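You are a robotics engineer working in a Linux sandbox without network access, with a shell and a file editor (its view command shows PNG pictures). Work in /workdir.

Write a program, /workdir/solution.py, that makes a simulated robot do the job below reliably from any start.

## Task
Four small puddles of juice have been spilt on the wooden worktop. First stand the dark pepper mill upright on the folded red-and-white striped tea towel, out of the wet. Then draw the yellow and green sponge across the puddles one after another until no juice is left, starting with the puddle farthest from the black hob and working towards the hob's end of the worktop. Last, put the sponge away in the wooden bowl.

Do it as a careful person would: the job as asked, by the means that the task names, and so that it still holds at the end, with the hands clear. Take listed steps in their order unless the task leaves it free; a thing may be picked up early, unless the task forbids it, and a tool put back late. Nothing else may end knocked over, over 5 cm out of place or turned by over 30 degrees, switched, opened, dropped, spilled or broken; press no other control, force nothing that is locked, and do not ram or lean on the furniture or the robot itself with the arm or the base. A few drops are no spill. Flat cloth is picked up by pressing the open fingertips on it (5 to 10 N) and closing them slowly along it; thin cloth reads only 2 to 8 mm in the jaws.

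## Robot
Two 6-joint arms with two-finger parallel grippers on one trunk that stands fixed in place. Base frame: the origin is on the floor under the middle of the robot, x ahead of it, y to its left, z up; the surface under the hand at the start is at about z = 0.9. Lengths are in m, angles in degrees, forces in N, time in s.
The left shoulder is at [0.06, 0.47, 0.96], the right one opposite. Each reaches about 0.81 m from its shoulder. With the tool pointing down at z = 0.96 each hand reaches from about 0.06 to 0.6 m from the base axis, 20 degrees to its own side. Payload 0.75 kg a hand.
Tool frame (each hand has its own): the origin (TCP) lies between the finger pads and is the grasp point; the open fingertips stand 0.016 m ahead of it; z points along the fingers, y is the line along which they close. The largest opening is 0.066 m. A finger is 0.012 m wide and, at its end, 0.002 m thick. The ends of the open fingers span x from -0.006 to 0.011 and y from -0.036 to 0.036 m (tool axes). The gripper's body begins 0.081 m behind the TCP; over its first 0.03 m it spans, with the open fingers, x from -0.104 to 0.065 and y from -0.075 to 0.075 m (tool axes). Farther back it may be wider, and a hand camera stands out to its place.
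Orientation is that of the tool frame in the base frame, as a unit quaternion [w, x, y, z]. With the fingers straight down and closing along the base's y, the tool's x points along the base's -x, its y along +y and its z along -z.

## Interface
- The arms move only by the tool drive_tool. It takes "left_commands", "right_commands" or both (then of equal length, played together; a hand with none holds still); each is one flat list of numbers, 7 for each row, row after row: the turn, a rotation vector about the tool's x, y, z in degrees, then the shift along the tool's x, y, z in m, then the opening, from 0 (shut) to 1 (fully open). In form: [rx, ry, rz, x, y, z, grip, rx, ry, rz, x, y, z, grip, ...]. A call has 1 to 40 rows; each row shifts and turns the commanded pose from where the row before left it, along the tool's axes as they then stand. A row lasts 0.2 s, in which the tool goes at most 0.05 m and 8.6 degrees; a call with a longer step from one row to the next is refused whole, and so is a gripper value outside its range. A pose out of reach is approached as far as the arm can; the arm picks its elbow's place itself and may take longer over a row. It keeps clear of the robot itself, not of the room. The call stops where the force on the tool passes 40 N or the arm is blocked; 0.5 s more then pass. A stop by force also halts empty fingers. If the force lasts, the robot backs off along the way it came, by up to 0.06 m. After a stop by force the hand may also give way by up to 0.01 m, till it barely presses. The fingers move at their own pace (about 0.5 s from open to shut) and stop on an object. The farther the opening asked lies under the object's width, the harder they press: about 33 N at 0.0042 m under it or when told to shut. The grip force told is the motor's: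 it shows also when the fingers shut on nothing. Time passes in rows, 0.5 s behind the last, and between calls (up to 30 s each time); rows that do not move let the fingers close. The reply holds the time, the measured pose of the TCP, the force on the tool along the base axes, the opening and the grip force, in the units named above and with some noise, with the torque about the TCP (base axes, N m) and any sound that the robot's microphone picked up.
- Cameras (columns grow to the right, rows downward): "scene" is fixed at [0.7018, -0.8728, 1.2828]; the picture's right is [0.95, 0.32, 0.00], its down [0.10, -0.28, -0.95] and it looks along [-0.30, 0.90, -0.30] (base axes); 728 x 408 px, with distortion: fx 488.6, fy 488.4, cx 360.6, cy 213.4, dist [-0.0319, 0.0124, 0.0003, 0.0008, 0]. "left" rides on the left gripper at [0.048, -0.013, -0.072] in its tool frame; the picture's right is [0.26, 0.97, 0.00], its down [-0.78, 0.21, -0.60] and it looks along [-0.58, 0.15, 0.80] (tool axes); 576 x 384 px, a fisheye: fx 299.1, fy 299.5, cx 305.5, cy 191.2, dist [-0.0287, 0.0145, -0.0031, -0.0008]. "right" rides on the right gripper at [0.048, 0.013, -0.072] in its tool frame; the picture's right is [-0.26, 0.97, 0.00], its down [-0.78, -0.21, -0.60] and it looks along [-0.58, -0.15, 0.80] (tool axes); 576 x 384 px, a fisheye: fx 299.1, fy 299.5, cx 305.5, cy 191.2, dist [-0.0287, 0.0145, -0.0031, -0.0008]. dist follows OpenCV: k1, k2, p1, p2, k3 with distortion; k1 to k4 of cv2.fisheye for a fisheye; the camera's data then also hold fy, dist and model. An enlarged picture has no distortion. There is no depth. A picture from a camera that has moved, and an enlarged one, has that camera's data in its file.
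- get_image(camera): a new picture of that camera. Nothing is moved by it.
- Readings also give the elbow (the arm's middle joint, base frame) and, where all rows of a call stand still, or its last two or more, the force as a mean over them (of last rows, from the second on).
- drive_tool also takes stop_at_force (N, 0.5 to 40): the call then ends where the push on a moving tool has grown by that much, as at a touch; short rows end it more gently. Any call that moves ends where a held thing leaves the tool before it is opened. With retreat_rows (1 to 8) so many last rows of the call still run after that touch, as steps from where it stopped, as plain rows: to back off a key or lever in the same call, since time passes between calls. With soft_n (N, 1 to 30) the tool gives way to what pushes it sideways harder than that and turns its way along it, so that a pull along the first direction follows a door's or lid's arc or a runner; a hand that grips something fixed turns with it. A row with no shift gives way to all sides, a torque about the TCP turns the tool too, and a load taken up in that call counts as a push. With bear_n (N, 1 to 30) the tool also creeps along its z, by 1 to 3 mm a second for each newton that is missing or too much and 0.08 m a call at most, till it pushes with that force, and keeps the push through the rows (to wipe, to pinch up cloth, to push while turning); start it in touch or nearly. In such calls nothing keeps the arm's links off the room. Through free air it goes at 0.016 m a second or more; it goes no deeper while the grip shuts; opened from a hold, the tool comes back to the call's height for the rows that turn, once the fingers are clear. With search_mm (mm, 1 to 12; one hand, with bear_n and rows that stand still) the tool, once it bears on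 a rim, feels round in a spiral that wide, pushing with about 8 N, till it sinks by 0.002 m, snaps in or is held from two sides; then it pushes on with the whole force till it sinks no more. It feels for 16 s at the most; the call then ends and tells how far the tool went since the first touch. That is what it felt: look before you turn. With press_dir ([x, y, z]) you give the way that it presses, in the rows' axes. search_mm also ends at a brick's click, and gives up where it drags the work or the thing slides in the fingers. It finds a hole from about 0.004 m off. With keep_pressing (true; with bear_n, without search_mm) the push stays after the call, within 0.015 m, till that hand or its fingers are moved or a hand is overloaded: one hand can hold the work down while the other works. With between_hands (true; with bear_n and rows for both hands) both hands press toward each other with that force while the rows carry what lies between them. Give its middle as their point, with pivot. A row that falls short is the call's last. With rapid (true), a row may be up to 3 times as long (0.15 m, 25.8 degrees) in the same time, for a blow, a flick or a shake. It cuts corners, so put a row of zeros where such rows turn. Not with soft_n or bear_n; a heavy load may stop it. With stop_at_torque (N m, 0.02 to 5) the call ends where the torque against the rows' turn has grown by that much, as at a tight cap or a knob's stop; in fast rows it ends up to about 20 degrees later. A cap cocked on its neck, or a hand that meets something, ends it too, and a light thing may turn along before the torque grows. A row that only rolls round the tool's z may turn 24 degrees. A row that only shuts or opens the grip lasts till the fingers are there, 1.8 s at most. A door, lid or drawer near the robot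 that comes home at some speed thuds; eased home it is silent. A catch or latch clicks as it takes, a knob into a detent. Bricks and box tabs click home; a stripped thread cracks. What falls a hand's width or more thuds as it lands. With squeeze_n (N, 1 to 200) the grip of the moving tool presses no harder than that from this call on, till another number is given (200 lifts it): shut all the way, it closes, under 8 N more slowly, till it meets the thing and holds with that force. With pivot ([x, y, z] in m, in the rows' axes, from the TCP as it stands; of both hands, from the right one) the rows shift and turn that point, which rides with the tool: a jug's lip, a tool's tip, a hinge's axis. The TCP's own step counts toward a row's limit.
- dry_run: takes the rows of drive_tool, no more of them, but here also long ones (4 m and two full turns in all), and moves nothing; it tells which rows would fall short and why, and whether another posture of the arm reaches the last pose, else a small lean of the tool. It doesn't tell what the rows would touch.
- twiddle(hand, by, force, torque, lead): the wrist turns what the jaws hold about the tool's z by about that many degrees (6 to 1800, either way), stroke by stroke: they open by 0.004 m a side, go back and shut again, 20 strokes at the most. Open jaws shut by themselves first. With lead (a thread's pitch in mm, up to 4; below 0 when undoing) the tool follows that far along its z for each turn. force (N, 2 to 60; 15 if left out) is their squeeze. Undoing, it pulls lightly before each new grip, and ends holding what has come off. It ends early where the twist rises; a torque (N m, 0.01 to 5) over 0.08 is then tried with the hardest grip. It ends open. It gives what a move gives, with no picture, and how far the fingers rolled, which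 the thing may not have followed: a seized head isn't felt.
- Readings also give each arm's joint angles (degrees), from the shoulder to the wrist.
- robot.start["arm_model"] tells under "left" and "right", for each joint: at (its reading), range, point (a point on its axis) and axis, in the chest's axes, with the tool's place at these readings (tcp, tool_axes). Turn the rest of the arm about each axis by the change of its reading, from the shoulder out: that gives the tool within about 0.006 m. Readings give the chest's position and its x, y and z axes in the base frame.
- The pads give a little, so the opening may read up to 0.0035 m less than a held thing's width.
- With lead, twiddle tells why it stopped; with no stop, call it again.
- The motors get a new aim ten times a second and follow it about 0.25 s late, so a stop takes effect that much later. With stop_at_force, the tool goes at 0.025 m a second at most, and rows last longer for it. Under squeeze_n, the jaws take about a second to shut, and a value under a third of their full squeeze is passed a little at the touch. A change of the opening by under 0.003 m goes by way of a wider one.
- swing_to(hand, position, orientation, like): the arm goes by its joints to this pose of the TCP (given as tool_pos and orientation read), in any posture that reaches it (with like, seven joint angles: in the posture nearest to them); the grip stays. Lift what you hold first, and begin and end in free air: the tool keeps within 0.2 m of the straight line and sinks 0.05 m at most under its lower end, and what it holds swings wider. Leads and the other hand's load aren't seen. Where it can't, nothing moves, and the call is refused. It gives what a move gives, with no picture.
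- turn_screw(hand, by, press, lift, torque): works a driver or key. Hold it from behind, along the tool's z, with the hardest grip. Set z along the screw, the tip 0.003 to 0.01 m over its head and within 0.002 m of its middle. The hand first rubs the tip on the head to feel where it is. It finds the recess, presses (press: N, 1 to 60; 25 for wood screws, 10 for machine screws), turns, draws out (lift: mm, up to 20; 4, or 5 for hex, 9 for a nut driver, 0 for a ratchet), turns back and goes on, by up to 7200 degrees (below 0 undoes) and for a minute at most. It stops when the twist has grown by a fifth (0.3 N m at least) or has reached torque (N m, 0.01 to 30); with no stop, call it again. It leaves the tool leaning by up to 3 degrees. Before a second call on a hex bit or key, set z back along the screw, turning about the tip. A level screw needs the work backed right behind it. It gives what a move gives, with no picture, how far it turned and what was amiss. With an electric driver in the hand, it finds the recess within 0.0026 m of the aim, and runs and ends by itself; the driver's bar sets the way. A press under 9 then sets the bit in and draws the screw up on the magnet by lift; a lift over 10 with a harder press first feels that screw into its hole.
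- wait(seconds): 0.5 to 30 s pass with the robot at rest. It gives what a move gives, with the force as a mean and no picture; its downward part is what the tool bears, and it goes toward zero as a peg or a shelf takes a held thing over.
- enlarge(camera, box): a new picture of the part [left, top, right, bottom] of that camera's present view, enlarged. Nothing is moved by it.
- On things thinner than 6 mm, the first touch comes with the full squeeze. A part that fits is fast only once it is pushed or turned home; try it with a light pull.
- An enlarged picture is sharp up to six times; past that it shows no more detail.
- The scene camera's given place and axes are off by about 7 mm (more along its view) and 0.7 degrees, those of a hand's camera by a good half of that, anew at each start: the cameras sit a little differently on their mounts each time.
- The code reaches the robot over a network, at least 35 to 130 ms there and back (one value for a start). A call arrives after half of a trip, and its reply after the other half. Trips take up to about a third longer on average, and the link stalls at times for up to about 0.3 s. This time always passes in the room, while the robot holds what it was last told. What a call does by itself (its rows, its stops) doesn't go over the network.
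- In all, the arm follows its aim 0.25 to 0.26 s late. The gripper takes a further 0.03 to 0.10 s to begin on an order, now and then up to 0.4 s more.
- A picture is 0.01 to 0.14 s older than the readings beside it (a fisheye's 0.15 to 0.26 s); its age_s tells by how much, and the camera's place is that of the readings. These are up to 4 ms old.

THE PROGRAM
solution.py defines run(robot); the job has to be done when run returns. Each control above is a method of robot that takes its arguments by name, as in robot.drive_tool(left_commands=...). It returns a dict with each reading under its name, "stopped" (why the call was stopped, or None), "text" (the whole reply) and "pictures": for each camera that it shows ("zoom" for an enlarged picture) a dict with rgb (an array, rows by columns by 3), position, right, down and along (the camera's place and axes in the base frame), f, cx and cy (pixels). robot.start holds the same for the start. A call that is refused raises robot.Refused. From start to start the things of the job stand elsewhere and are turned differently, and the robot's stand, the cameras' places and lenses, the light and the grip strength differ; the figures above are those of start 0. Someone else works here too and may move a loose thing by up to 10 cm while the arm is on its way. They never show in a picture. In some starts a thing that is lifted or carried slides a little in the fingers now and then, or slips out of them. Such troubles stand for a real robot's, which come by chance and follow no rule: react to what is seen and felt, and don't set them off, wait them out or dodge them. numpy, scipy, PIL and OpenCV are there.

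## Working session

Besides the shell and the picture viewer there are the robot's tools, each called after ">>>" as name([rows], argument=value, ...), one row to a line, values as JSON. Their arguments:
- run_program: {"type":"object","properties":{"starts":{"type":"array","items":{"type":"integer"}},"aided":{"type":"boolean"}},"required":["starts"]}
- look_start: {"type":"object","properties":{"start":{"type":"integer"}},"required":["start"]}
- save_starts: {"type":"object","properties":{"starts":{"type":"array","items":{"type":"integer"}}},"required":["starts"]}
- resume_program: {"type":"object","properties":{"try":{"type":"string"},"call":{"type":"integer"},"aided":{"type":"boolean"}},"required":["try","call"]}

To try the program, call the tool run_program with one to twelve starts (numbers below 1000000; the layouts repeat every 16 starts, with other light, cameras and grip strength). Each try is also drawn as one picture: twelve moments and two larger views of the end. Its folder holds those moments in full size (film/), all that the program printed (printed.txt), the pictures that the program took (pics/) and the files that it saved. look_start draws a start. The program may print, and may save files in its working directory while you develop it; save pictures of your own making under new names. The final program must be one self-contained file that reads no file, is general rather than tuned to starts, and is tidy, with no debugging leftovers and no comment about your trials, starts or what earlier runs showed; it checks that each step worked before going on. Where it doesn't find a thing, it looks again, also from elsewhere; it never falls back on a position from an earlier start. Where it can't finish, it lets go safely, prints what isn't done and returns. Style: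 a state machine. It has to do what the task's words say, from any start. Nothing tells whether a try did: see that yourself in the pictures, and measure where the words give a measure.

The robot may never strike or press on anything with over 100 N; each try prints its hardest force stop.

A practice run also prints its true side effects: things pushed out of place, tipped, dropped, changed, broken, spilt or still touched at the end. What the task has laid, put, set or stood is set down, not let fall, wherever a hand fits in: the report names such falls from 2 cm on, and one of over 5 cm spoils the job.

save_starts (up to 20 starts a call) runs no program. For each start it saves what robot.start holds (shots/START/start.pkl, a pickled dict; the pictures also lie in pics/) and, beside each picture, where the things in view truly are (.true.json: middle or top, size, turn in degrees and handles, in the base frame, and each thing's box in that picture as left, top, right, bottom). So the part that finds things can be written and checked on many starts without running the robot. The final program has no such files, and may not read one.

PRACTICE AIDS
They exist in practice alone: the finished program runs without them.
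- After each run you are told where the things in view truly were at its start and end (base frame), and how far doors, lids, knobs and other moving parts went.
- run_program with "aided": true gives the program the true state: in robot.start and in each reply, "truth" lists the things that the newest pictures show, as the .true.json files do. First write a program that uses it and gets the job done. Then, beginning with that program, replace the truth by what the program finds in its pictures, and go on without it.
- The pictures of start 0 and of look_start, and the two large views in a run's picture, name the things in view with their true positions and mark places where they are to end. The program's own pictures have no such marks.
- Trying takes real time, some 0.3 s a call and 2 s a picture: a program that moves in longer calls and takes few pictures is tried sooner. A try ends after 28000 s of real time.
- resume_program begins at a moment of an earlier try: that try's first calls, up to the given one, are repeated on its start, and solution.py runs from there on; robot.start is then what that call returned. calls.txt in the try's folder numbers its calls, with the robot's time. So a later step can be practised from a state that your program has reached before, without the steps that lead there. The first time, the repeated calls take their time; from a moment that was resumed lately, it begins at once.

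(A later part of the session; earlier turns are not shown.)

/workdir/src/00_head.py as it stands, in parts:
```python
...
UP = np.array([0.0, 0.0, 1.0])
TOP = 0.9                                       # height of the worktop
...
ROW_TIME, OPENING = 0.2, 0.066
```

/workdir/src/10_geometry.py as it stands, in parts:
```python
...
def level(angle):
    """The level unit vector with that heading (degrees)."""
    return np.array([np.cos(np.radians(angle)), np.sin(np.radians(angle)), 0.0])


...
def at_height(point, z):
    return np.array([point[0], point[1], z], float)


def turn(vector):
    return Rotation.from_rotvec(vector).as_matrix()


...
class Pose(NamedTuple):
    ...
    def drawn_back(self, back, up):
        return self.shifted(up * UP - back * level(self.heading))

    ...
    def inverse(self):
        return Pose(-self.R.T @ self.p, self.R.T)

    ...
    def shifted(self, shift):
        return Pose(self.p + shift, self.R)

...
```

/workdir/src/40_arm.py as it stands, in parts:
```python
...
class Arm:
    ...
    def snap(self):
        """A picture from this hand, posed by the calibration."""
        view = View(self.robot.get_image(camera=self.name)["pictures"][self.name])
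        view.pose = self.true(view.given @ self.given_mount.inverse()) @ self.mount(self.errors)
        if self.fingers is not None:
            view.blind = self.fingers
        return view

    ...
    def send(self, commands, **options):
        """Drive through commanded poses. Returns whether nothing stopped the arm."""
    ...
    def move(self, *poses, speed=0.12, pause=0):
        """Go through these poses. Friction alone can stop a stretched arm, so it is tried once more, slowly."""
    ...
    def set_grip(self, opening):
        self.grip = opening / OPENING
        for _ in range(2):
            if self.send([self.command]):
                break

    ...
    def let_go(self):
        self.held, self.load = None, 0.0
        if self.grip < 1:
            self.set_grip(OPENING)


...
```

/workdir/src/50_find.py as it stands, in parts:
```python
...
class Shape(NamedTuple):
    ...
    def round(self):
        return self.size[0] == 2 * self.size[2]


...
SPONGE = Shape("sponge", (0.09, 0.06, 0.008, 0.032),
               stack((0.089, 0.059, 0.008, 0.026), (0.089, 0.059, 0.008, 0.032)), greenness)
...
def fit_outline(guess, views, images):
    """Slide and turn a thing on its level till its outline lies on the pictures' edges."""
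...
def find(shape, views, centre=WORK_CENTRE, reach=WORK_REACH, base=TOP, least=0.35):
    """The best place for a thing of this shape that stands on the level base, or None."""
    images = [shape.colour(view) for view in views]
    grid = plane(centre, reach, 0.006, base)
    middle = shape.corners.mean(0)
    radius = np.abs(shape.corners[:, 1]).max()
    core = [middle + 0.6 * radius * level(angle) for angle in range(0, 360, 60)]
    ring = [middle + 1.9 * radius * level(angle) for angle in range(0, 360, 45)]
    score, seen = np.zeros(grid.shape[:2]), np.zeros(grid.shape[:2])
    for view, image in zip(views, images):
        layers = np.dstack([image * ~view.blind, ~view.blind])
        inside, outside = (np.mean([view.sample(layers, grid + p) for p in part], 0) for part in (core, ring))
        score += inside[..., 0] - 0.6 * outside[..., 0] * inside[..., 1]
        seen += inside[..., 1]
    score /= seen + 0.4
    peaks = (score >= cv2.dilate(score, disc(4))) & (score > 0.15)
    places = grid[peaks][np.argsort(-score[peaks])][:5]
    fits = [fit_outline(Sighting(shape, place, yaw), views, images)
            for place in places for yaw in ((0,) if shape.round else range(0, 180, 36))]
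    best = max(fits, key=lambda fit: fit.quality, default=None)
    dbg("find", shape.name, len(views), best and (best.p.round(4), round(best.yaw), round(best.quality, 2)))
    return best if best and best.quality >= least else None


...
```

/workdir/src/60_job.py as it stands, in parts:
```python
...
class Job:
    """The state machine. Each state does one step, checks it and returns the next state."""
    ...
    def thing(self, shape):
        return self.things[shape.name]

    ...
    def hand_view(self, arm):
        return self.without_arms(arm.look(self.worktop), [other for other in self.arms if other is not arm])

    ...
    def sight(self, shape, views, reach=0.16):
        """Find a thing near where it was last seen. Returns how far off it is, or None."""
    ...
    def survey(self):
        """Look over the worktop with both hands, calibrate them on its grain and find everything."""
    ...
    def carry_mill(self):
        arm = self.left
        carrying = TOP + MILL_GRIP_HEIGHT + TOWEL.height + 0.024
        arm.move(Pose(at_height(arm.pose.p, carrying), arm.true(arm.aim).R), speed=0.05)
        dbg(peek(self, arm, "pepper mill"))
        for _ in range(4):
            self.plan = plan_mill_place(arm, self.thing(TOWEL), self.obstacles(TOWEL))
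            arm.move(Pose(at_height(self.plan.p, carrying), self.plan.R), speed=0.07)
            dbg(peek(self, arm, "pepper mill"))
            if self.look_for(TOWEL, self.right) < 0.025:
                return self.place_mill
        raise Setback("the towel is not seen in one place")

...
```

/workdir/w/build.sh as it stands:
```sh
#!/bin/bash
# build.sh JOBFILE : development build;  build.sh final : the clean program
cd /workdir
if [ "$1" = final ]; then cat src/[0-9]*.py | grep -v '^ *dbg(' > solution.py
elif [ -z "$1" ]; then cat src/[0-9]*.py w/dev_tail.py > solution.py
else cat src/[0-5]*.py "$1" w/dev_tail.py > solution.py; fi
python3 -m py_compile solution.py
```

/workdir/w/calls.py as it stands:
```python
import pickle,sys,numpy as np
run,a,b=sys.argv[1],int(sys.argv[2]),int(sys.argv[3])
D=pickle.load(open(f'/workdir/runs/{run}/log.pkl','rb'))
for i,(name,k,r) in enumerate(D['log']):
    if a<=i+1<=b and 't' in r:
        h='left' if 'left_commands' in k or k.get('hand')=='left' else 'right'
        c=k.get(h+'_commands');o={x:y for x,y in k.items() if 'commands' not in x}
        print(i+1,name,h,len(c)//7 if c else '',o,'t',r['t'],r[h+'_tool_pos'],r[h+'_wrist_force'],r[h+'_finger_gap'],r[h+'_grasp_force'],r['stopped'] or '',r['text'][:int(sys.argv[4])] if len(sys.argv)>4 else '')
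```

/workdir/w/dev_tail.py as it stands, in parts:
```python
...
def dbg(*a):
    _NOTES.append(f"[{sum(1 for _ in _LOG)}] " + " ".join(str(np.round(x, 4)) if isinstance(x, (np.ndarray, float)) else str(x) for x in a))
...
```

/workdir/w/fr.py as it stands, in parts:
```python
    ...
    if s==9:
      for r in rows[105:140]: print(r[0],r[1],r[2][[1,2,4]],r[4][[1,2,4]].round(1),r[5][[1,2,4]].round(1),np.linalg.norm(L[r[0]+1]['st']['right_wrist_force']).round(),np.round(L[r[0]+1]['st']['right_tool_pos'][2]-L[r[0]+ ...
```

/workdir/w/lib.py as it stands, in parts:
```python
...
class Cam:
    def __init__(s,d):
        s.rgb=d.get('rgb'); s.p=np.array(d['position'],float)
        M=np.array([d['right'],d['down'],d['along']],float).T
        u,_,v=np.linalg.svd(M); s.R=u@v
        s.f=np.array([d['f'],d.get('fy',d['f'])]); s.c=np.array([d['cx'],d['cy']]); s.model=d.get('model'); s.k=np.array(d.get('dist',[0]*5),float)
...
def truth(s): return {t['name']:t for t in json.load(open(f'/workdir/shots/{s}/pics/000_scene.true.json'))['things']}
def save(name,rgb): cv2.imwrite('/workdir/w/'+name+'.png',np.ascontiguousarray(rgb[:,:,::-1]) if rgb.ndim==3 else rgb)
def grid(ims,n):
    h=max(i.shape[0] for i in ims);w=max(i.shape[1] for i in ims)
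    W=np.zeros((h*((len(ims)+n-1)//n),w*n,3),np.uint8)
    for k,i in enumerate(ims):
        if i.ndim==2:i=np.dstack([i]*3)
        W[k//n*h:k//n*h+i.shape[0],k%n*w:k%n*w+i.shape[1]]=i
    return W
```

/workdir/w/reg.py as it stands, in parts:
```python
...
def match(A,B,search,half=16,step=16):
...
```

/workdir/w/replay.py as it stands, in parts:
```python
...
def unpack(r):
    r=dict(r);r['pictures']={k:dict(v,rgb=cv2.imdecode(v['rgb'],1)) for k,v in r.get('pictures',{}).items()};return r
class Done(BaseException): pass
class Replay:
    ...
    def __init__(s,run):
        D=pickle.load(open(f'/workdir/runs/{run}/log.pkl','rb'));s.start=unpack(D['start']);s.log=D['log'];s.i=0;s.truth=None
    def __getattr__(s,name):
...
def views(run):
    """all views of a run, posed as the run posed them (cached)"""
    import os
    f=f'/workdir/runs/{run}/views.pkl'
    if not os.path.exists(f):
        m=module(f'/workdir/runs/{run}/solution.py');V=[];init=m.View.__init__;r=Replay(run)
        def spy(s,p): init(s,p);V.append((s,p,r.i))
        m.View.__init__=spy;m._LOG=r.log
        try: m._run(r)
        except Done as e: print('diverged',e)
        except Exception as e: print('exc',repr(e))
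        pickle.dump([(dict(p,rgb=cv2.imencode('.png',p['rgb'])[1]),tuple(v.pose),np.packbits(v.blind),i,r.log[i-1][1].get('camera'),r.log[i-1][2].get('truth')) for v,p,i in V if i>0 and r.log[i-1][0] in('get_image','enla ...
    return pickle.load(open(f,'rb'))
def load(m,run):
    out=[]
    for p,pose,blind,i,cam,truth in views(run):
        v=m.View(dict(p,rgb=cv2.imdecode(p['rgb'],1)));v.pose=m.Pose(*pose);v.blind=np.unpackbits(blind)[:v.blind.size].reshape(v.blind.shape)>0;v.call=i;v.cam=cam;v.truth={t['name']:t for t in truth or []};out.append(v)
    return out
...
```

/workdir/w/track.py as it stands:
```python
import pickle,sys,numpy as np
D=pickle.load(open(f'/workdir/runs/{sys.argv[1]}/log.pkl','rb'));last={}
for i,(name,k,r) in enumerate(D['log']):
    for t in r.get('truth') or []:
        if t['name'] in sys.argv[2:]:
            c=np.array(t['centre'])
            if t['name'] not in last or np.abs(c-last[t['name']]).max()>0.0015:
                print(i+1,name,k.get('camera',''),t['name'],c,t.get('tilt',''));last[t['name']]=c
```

View /workdir/w/a.png

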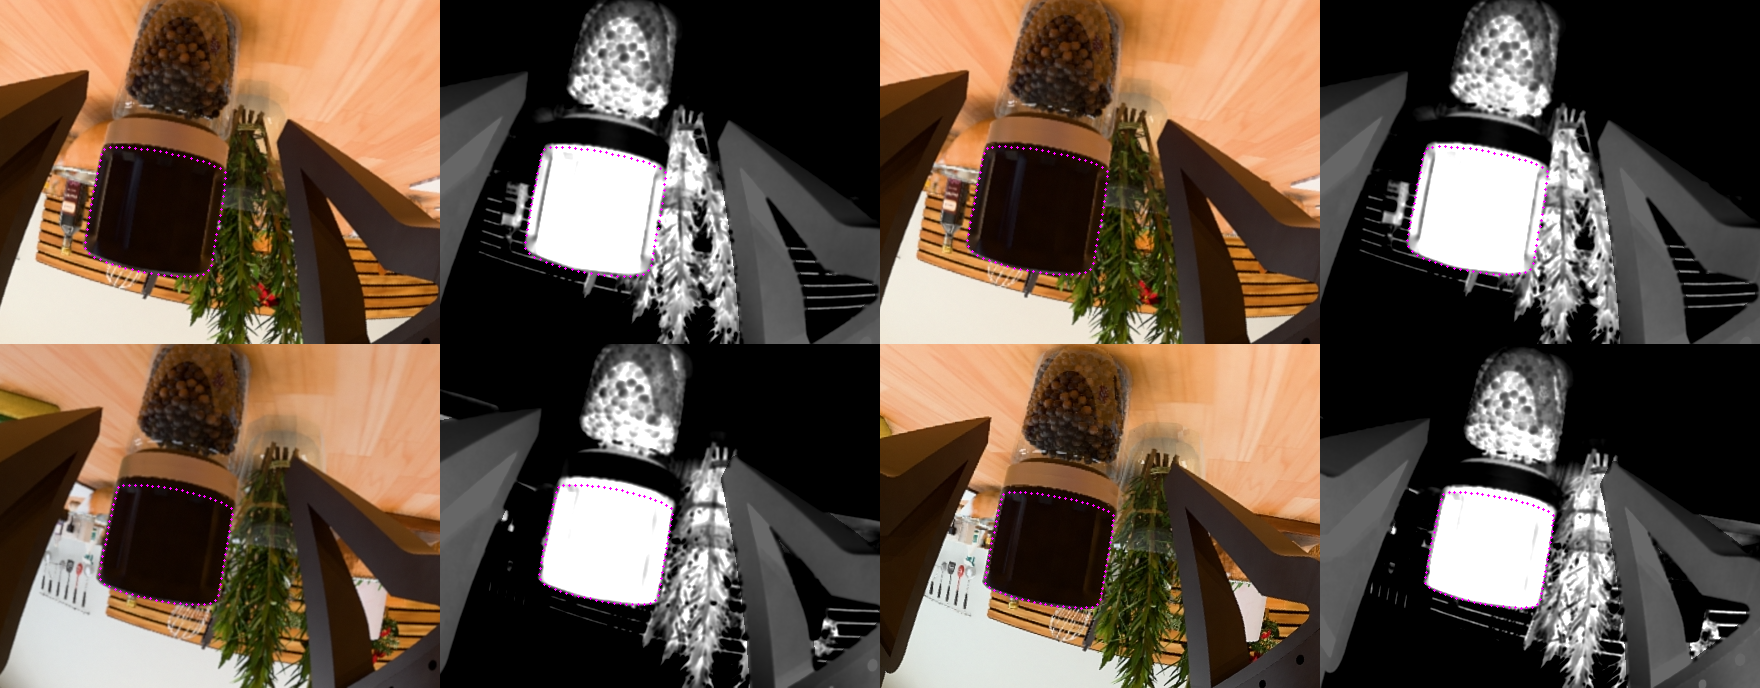

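```bash
cd /workdir/w; python3 track.py 013_start13 sponge | awk '$1>=109 && $1<=118 || $1>=154 && $1<=162 || $1>=232 && $1<=256 || $1>=308'; python3 calls.py 013_start13 111 117 | cut -c1-150; grep -A22 -E "^\[231\] == regrip" ../runs/013_start13/notes.txt | cut -c1-150;  python3 track.py 013_start14 sponge | awk '$1>=99 && $1<=106 || $1>=187'; python3 track.py 013_start3 sponge | awk '$1>=114 && $1<=121 || $1>=202 && $1<=209|| $1>=242 && $1<=249|| $1>=293'
```

```text
111 drive_tool  sponge [0.59  0.033 0.93 ] 
112 drive_tool  sponge [0.594 0.04  0.917] 
114 drive_tool  sponge [ 0.554 -0.011  0.946] 
116 drive_tool  sponge [ 0.537 -0.028  0.916] 
155 drive_tool  sponge [ 0.531 -0.029  0.932] 
156 drive_tool  sponge [ 0.534 -0.026  0.916] 
158 drive_tool  sponge [ 0.532 -0.027  0.916] 
232 drive_tool  sponge [ 0.526 -0.026  0.933] 
233 drive_tool  sponge [ 0.528 -0.022  0.917] 
235 drive_tool  sponge [ 0.508 -0.039  0.916] 
246 drive_tool  sponge [ 0.506 -0.035  0.917] 
253 drive_tool  sponge [ 0.502 -0.036  0.929] 
255 drive_tool  sponge [0.419 0.027 0.934] 
256 drive_tool  sponge [0.421 0.031 0.917] 
309 drive_tool  sponge [ 0.637 -0.224  0.998] 
310 drive_tool  sponge [ 0.637 -0.222  0.93 ] 
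312 drive_tool  sponge [ 0.635 -0.222  0.937] 
111 drive_tool right 12 {} t 204.0 [0.5717, 0.0107, 0.9546] [-21.1, -16.1, -1.8] 0.0425 4.9  
112 drive_tool right 5 {} t 205.6 [0.5765, 0.0176, 0.9366] [-14.9, -11.9, 4.8] 0.0426 6.4  
113 drive_tool right 1 {} t 206.5 [0.5755, 0.0188, 0.9349] [-5.2, -5.9, 4.5] 0.0654 0.0  
114 drive_tool right 8 {} t 208.7 [0.5394, -0.0332, 0.975] [18.5, 13.9, -3.6] 0.0654 0.1  
115 drive_tool left 10 {} t 212.0 [0.2601, 0.518, 1.1739] [-5.5, -4.1, -12.1] 0.0661 0.2  
116 drive_tool right 6 {} t 214.6 [0.5339, -0.0501, 1.0371] [-20.9, -17.2, -8.7] 0.0654 0.0  
[231] == regrip_sponge
[235] == approach_sponge
[235] plan 0.0 right [ 0.5194 -0.0374  0.928 ] 45.2411 38.0 None
[238] find sponge 1 (array([ 0.5037, -0.0426,  0.9   ]), 43, 0.81)
[238] == approach_sponge
[238] plan 0.0 right [ 0.4979 -0.0481  0.928 ] 43.1743 38.0 None
[240] find sponge 1 (array([ 0.5022, -0.0427,  0.9   ]), 42, 0.95)
[240] == grip_sponge
[242] find sponge 1 (array([ 0.5013, -0.043 ,  0.9   ]), 42, 0.93)
[247] at [-0.9263  1.3175  2.1296]
[248] STOPPED stopped in row 1 (right hand): the held thing left the tool; the commanded pose is now the measured one
[249] STOPPED stopped (right hand): the held thing left the tool; the commanded pose is now the measured one
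[250] STOPPED stopped (right hand): the held thing left the tool; the commanded pose is now the measured one
[252] took 0.0425 5.5
[254] ({'centre': [0.502, -0.036, 0.929], 'corners': [[0.557, -0.031, 0.931], [0.512, 0.017, 0.919], [0.448, -0.04, 0.926], [0.488, -0.088, 0.917]], '
[254] == choose
[254] == wipe
[254] stroke 0.1179 (np.float64(0.042073120789878064), 0.055, 0.055) 60.1942 0.4946 0.5175
[258] pressed [-1.2433  4.4671  0.5785] ({'centre': [0.515, -0.018, 0.918], 'corners': [[0.564, 0.005, 0.928], [0.507, 0.036, 0.911], [0.466, -0.039, 
[261] == check_puddle
[266] left [0, 66]
[266] == wipe
[266] stroke 0.0732 (np.float64(0.04116687878344006), 0.055, 0.055) 60.8598 0.4938 0.5168
100 drive_tool  sponge [ 0.586 -0.078  0.931] 
101 drive_tool  sponge [ 0.589 -0.076  0.917] 
103 drive_tool  sponge [ 0.587 -0.075  0.916] 
188 drive_tool  sponge [ 0.579 -0.303  1.004] 
189 drive_tool  sponge [ 0.582 -0.301  0.935] 
191 drive_tool  sponge [ 0.581 -0.301  0.937] 
193 drive_tool  sponge [ 0.575 -0.304  0.941] 
115 drive_tool  sponge [ 0.58  -0.175  0.933] 
116 drive_tool  sponge [ 0.583 -0.173  0.917] 
118 drive_tool  sponge [ 0.581 -0.173  0.916] 
203 drive_tool  sponge [ 0.578 -0.166  0.94 ] 
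204 drive_tool  sponge [ 0.583 -0.166  0.917] 
243 drive_tool  sponge [ 0.58  -0.16   0.939] 
244 drive_tool  sponge [ 0.585 -0.161  0.917] 
294 drive_tool  sponge [ 0.569 -0.349  1.003] 
295 drive_tool  sponge [ 0.57  -0.349  0.933] 
297 drive_tool  sponge [ 0.571 -0.349  0.937] 
299 drive_tool  sponge [ 0.569 -0.35   0.94 ] 
```

```bash
cd /workdir/w; cat > t_g.py <<'E'
from lib import *
import replay,sys,re
ims=[]
for run in sys.argv[1:]:
    D=pickle.load(open(f'/workdir/runs/{run}/log.pkl','rb'))['log']
    N=open(f'/workdir/runs/{run}/notes.txt').read().split('\n')
    def sp(i): return [t['centre'] for t in D[i-1][2]['truth'] if t['name']=='sponge'][0]
    state=''
    for l in N:
        if '==' in l: state=l.split()[-1]
        if state!='grip_sponge': continue
        c=int(re.match(r'\[(\d+)\]',l).group(1))
        if '] at ' in l:
            print(run,l,[sp(i) for i in range(c-4,c+1)],[D[i-1][2]['right_tool_pos'][2] for i in range(c-4,c+1)])
        if "({'centre" in l:
            im=cv2.rotate(cv2.imdecode(D[c-1][2]['pictures']['right']['rgb'],1),cv2.ROTATE_180)
            im=cv2.resize(im,(420,280));cv2.putText(im,f'{run[4:]} {c}',(3,26),0,0.8,(0,255,255),2);ims.append(im)
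save('a',grid(ims,4))
E
python3 t_g.py 013_start13 013_start14 013_start3
```

```text
013_start13 [82] at [-1.2819  1.3691  1.042 ] [[0.593, 0.036, 0.916], [0.593, 0.036, 0.916], [0.593, 0.037, 0.916], [0.59, 0.041, 0.916], [0.591, 0.04, 0.917]] [0.968, 0.9541, 0.9563, 0.9503, 0.9336]
013_start13 [126] at [0.0902 1.2853 1.9562] [[0.537, -0.028, 0.916], [0.537, -0.028, 0.916], [0.536, -0.026, 0.916], [0.535, -0.025, 0.916], [0.535, -0.025, 0.916]] [0.97, 0.9566, 0.9538, 0.9507, 0.9344]
013_start13 [168] at [-0.7102  1.9738  1.8811] [[0.532, -0.027, 0.916], [0.532, -0.027, 0.916], [0.531, -0.025, 0.916], [0.529, -0.022, 0.917], [0.529, -0.022, 0.917]] [0.9691, 0.956, 0.9539, 0.9507, 0.9336]
013_start13 [247] at [-0.9263  1.3175  2.1296] [[0.508, -0.039, 0.916], [0.508, -0.039, 0.916], [0.508, -0.038, 0.916], [0.506, -0.035, 0.917], [0.506, -0.035, 0.917]] [0.9699, 0.9552, 0.9529, 0.9514, 0.9342]
013_start14 [70] at [ 0.5493 -0.0385  1.9188] [[0.592, -0.08, 0.916], [0.592, -0.08, 0.916], [0.591, -0.078, 0.916], [0.59, -0.075, 0.916], [0.591, -0.076, 0.917]] [0.9625, 0.9489, 0.9462, 0.945, 0.9279]
013_start14 [113] at [ 0.3114 -0.4911  0.8597] [[0.587, -0.075, 0.916], [0.587, -0.075, 0.916], [0.585, -0.072, 0.916], [0.584, -0.07, 0.917], [0.585, -0.071, 0.917]] [0.9631, 0.9475, 0.9466, 0.9441, 0.9275]
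013_start3 [82] at [1.2735 0.619  2.8167] [[0.585, -0.178, 0.916], [0.585, -0.178, 0.916], [0.585, -0.176, 0.916], [0.585, -0.172, 0.917], [0.585, -0.173, 0.917]] [0.9657, 0.9515, 0.9523, 0.9461, 0.9298]
013_start3 [128] at [-0.5071  0.1161 -0.9786] [[0.581, -0.173, 0.916], [0.581, -0.173, 0.916], [0.582, -0.169, 0.916], [0.582, -0.167, 0.917], [0.582, -0.167, 0.916]] [0.9658, 0.9516, 0.9519, 0.9452, 0.9266]
013_start3 [216] at [ 0.4653  1.2724 -1.1354] [[0.583, -0.167, 0.916], [0.583, -0.167, 0.916], [0.584, -0.162, 0.916], [0.584, -0.16, 0.916], [0.584, -0.16, 0.916]] [0.9642, 0.9513, 0.9518, 0.9429, 0.9268]
013_start3 [256] at [0.8506 1.8644 1.6155] [[0.584, -0.161, 0.916], [0.584, -0.161, 0.916], [0.585, -0.157, 0.916], [0.585, -0.154, 0.916], [0.585, -0.155, 0.917]] [0.9651, 0.9519, 0.9526, 0.9453, 0.9299]
```

View /workdir/w/a.png

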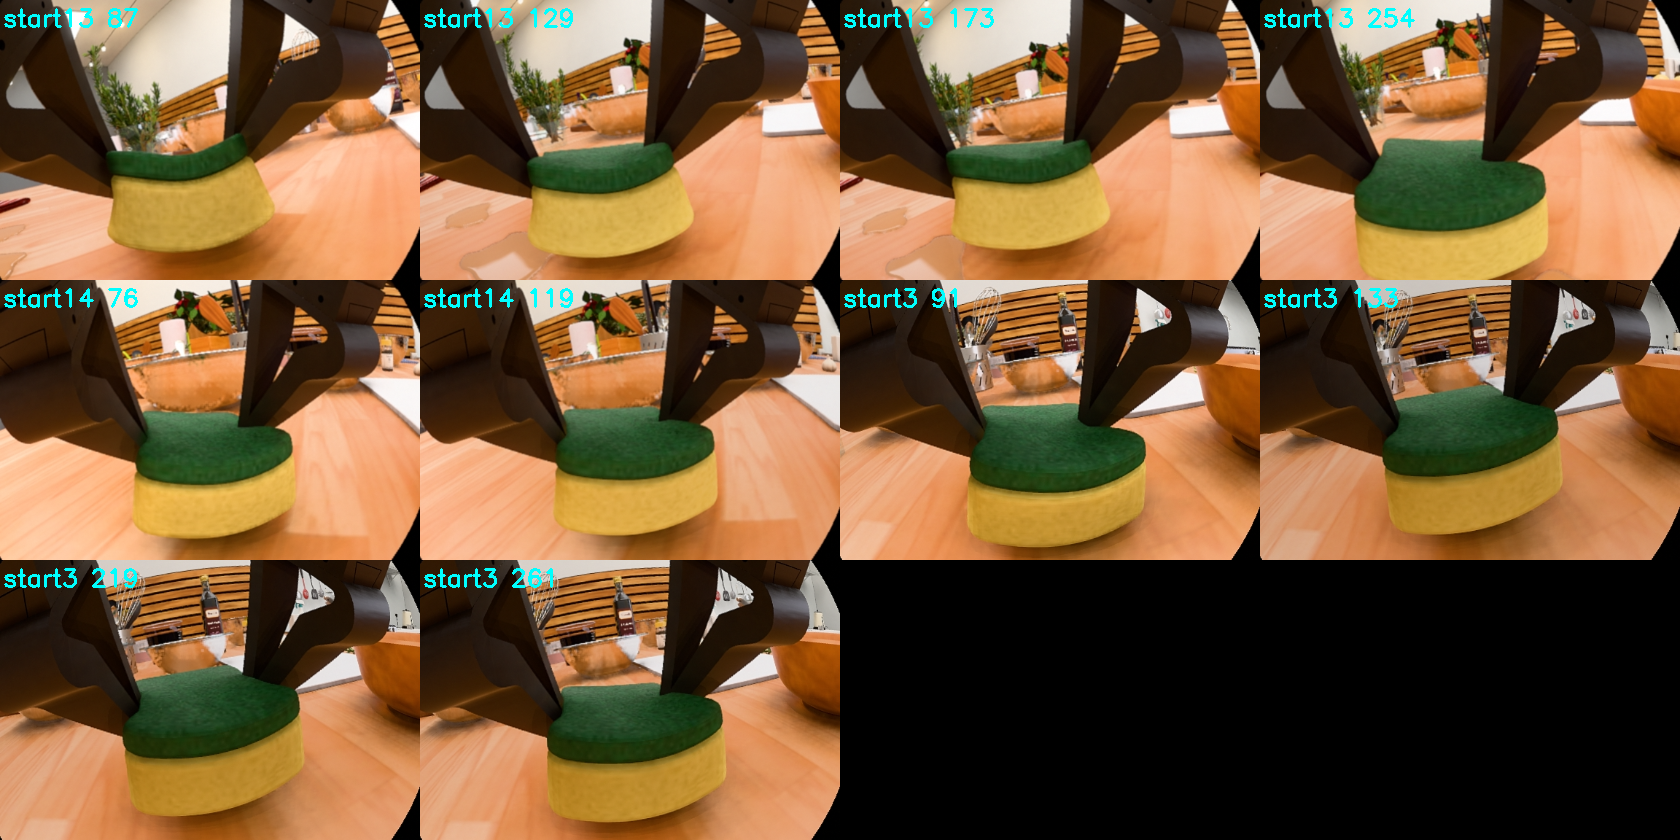

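```bash
cd /workdir; python3 - <<'E'
def sub(p,a,b):
    s=open(p).read(); assert s.count(a)==1,(p,a,s.count(a)); open(p,'w').write(s.replace(a,b))
sub('src/40_arm.py','''        for _ in range(2):
            if self.send([self.command]):''','''        for _ in range(4):
            if self.send([self.command]):''')
sub('src/50_find.py','''    places = grid[peaks][np.argsort(-score[peaks])][:5]
''','''    places = [at_height(centre, base), *grid[peaks][np.argsort(-score[peaks])][:5]]
''')
sub('src/50_find.py','''    best = max(fits, key=lambda fit: fit.quality, default=None)
    dbg("find", shape.name, len(views), best and (best.p.round(4), round(best.yaw), round(best.quality, 2)))
    return best if best and best.quality >= least else None''','''    best = max(fits, key=lambda fit: fit.quality)
    fits += [fit_outline(best._replace(p=best.p + 0.008 * level(angle)), views, images) for angle in range(0, 360, 90)]
    best = max(fits, key=lambda fit: fit.quality)
    dbg("find", shape.name, len(views), best.p.round(4), round(best.yaw), round(best.quality, 2))
    return best if best.quality >= least else None''')
E
cat src/60_job.py > w/job3.py; cat >> w/job3.py <<'E'

def straddle(grip, steps, end):
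    tip = Pose(np.array([0.011, -OPENING / 2, 0.016]), np.eye(3))
    def pose(nudge, height, roll):
        point = at_height((grip @ tip).p + nudge / 1000 * grip.R[:, 1], TOP + SPONGE.height + height / 1000)
        return Pose(point, grip.R @ turn(np.radians(roll) * UP)) @ tip.inverse()
    return [pose(*s) for s in steps] + [grip.shifted(end / 1000 * grip.R[:, 1] - 0.002 * UP)]

VARIANTS = {
 "deep": ([(-4, 10, 15), (-4, -6, 15), (4, -7, 15), (5.5, -7, 0)], 5.5),
 "back": ([(-4, 10, 15), (-4, -6, 15), (4, -7, 15), (5.5, -7, 0), (4.3, -7, 0)], 4.3),
 "ramp": ([(-4, 10, 15), (-4, -6, 15), (3, -7, 15), (4, -8, 0)], 2.5),
 "more": ([(-4, 10, 15), (-4, -6, 15), (3, -7, 15), (6, -7, 0)], 9),
}
def run(robot):
    job = Job(robot); job.survey(); job.mill_done = True
    st = job.approach_sponge
    while st != job.grip_sponge: st = st()
    arm, hold, _ = job.plan
    def sp(): t = robot.truth["sponge"]; return t["centre"][2], t["top_z"]
    for name in list(VARIANTS) * 2:
        arm.move((job.thing(SPONGE).pose @ hold).drawn_back(0.045, 0.05), speed=0.08, pause=2)
        job.sight(SPONGE, [job.hand_view(arm)])
        grip = job.thing(SPONGE).pose @ hold
        F = np.array([level(grip.heading), grip.R[:, 1], UP])
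        way = straddle(grip, *VARIANTS[name])
        errs = []
        for pose in way:
            arm.move(pose, speed=0.03)
            errs.append((F @ (arm.pose.p - pose.p) * 1000).round(1).tolist()[1:])
        a = sp(); arm.snap()
        arm.set_grip(0.042); sq = arm.gap, arm.squeeze
        arm.move(way[-1].drawn_back(0, 0.02), speed=0.04); b = sp()
        arm.move(way[-1].drawn_back(0, 0.009), speed=0.04)
        arm.let_go()
        arm.move(way[-1].drawn_back(0, 0.04), speed=0.04); c = sp()
        dbg("DOWN", name, errs, a, sq, b, c)
E
w/build.sh w/job3.py
```

```text
(no output)
```

>>> run_program(starts=[14,13], aided=true)

```text
start 14: the program ran to its end; ended at 267 s after 154 calls; force stops 0; side effects: none; picture: runs/014_start14/film.png
truly, at the start (base frame, m): pepper mill middle [0.582, 0.122, 0.937], turned -40.0 degrees; folded tea towel middle [0.369, 0.316, 0.908], turned -127.0 degrees; sponge middle [0.592, -0.08, 0.916]; wooden bowl middle [0.576, -0.303, 0.931], turned -13.0 degrees; head of the pepper mill middle [0.582, 0.122, 1.004], turned to 0.0 degrees (shut 0.0, open 360.0); top of the pepper mill middle [0.582, 0.122, 0.972], turned -40.0 degrees
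truly, at the end (base frame, m): pepper mill middle [0.582, 0.122, 0.937], turned -40.0 degrees; folded tea towel middle [0.369, 0.316, 0.908], turned -127.0 degrees; sponge middle [0.567, -0.041, 0.916]; wooden bowl middle [0.576, -0.303, 0.931], turned -13.0 degrees; head of the pepper mill middle [0.582, 0.122, 1.004], turned to 0.0 degrees (shut 0.0, open 360.0); faceted glass middle [0.672, 0.163, 0.948], turned -40.0 degrees; tied bunch of rosemary middle [0.659, 0.173, 1.055], turned -89.0 degrees; big steel bowl of curd cheese middle [0.823, 0.044, 0.942], turned -90.0 degrees; tablespoon in the cheese middle [0.903, 0.12, 0.966], turned -144.0 degrees; steel bowl of chopped herbs middle [0.94, -0.181, 0.935], turned -90.0 degrees; front white chopping board middle [0.843, -0.375, 0.904], turned -90.0 degrees
truly, parts that move: head of the pepper mill turns from 0 (shut) to 360 (open) degrees: 0 at the start, 0 to 0 on the way, 0 at the end; kitchen scale tare button slides from 0 (shut) to 2 (open) mm: -0 at the start, -0 to -0 on the way, -0 at the end

start 13: the program ran to its end; ended at 204 s after 110 calls; force stops 0; side effects: sponge is still touched; picture: runs/014_start13/film.png
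truly, at the start (base frame, m): pepper mill middle [0.632, 0.272, 0.937], turned -40.0 degrees; folded tea towel middle [0.385, 0.37, 0.908], turned -49.0 degrees; sponge middle [0.617, 0.036, 0.916]; wooden bowl middle [0.635, -0.222, 0.931], turned -81.0 degrees; kitchen scale tare button middle [0.584, -0.525, 0.919], slid to -0.0 (shut 0.0, open 0.002); ramekin middle [0.62, -0.66, 0.923], turned -90.0 degrees; kitchen scale middle [0.67, -0.47, 0.909], turned -90.0 degrees
truly, at the end (base frame, m): pepper mill middle [0.632, 0.272, 0.937], turned -40.0 degrees; folded tea towel middle [0.385, 0.37, 0.908], turned -49.0 degrees; sponge middle [0.597, 0.066, 0.931]; wooden bowl middle [0.635, -0.222, 0.931], turned -81.0 degrees; top of the pepper mill middle [0.632, 0.272, 0.972], turned -40.0 degrees; head of the pepper mill middle [0.632, 0.272, 1.004], turned to 0.0 degrees (shut 0.0, open 360.0); faceted glass middle [0.722, 0.313, 0.948], turned -40.0 degrees; tied bunch of rosemary middle [0.709, 0.323, 1.055], turned -89.0 degrees; big steel bowl of curd cheese middle [0.873, 0.194, 0.942], turned -90.0 degrees; tablespoon in the cheese middle [0.953, 0.27, 0.966], turned -144.0 degrees; steel bowl of chopped herbs middle [0.99, -0.031, 0.935], turned -90.0 degrees; front white chopping board middle [0.893, -0.225, 0.904], turned -90.0 degrees
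truly, parts that move: kitchen scale tare button slides from 0 (shut) to 2 (open) mm: -0 at the start, -0 to -0 on the way, -0 at the end; head of the pepper mill turns from 0 (shut) to 360 (open) degrees: 0 at the start, 0 to 0 on the way, 0 at the end
CRASH Traceback (most recent call last):
  File "solution.py", line 1562, in run
    _run(_Spy(robot))
    ~~~~^^^^^^^^^^^^^
  File "solution.py", line 1527, in run
    arm.move(pose, speed=0.03)
    ~~~~~~~~^^^^^^^^^^^^^^^^^^
  File "solution.py", line 623, in move
    raise Setback(f"the {self.name} arm was stopped")
<run_path>.Setback: the right arm was stopped
```

```bash
cd /workdir; grep -hE "HOVER|DOWN|plan|Trace|Error" runs/014*/notes.txt | cut -c1-220; cd w; cat > t_g2.py <<'E'
from lib import *
import replay,sys,re
ims=[]
for run in sys.argv[1:]:
    D=pickle.load(open(f'/workdir/runs/{run}/log.pkl','rb'))['log']
    for i,(n,k,r) in enumerate(D[:-1]):
        if n=='get_image' and r['right_tool_pos'][2]<0.945 if 'right_tool_pos' in r else n=='get_image' and r['pictures'].get('right',{}).get('position',[0,0,2])[2]<0.962:
            im=cv2.rotate(cv2.imdecode(r['pictures']['right']['rgb'],1),cv2.ROTATE_180)[90:,60:480]
            cv2.putText(im,f'{run[4:]} {i+1}',(3,26),0,0.8,(0,255,255),2);ims.append(im)
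save('a',grid(ims,4))
E
python3 t_g2.py 014_start13 014_start14
```

```text
[27] plan 1.0821 right [0.605  0.0281 0.9445] 32.3166 64.0 (array([0.574, 0.03 , 0.944]), 20.19980215128019)
[40] plan 0.4851 right [0.5781 0.0122 0.928 ] 55.762 54.0 None
[58] DOWN deep [[1.0, -2.6], [1.0, -3.5], [-0.5, -2.2], [-0.0, -0.3], [0.2, 1.2]] (0.917, 0.935) (0.0411, 6.7) (0.934, 0.956) (0.916, 0.932)
[72] DOWN back [[-0.1, -3.1], [0.6, -3.3], [-0.5, -1.2], [-0.0, -1.0], [0.9, 0.3], [0.6, -4.0]] (0.916, 0.932) (0.0437, 6.4) (0.939, 0.956) (0.916, 0.932)
[88] DOWN ramp [[-1.2, -3.4], [-0.2, -4.1], [-0.7, -1.9], [0.1, -0.7], [1.1, -4.1]] (0.916, 0.932) (0.0406, 6.9) (0.94, 0.956) (0.916, 0.932)
[104] DOWN more [[0.2, -1.7], [1.8, -3.1], [-0.9, -2.3], [0.3, 0.5], [-2.1, 1.6]] (0.917, 0.935) (0.0427, 5.8) (0.932, 0.953) (0.931, 0.962)
[110] Traceback (most recent call last):
[27] plan 0.231 right [ 0.5842 -0.084   0.928 ] 41.0686 38.0 None
[44] DOWN deep [[-0.9, -0.6], [-0.9, -2.1], [-1.5, -3.6], [0.3, -0.1], [1.0, -1.5]] (0.917, 0.933) (0.0428, 6.3) (0.936, 0.954) (0.916, 0.932)
[60] DOWN back [[-0.8, -1.3], [0.9, -2.9], [-1.5, -5.5], [-0.3, 0.5], [1.1, 0.9], [0.4, -2.5]] (0.916, 0.932) (0.0429, 7.0) (0.939, 0.956) (0.916, 0.932)
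[73] DOWN ramp [[-1.2, -1.6], [-0.2, -3.4], [-0.7, -2.7], [-0.5, -0.2], [-1.0, -1.8]] (0.916, 0.932) (0.0426, 7.2) (0.942, 0.958) (0.916, 0.932)
[90] DOWN more [[-2.8, -0.7], [-1.7, -2.5], [-0.8, -4.7], [-0.7, -0.1], [-2.5, -0.3]] (0.916, 0.932) (0.0425, 6.6) (0.936, 0.954) (0.916, 0.932)
[106] DOWN deep [[-0.1, -1.9], [0.0, -4.0], [-1.2, -5.1], [-0.6, -0.6], [-0.6, -3.1]] (0.916, 0.932) (0.0427, 6.7) (0.942, 0.959) (0.916, 0.932)
[122] DOWN back [[0.8, -1.6], [-0.7, -2.6], [-0.8, -3.8], [-0.6, 0.2], [0.7, -1.2], [-0.4, -2.2]] (0.916, 0.933) (0.0428, 7.0) (0.939, 0.957) (0.916, 0.932)
[137] DOWN ramp [[-1.8, -2.6], [-2.0, -4.3], [-0.1, -5.0], [0.4, -1.0], [0.5, -3.0]] (0.916, 0.932) (0.0425, 7.5) (0.941, 0.958) (0.916, 0.932)
[154] DOWN more [[1.1, -1.0], [-1.6, -4.4], [-0.8, -2.0], [0.6, -0.8], [-1.7, -3.2]] (0.916, 0.932) (0.0427, 7.2) (0.94, 0.957) (0.916, 0.932)
```

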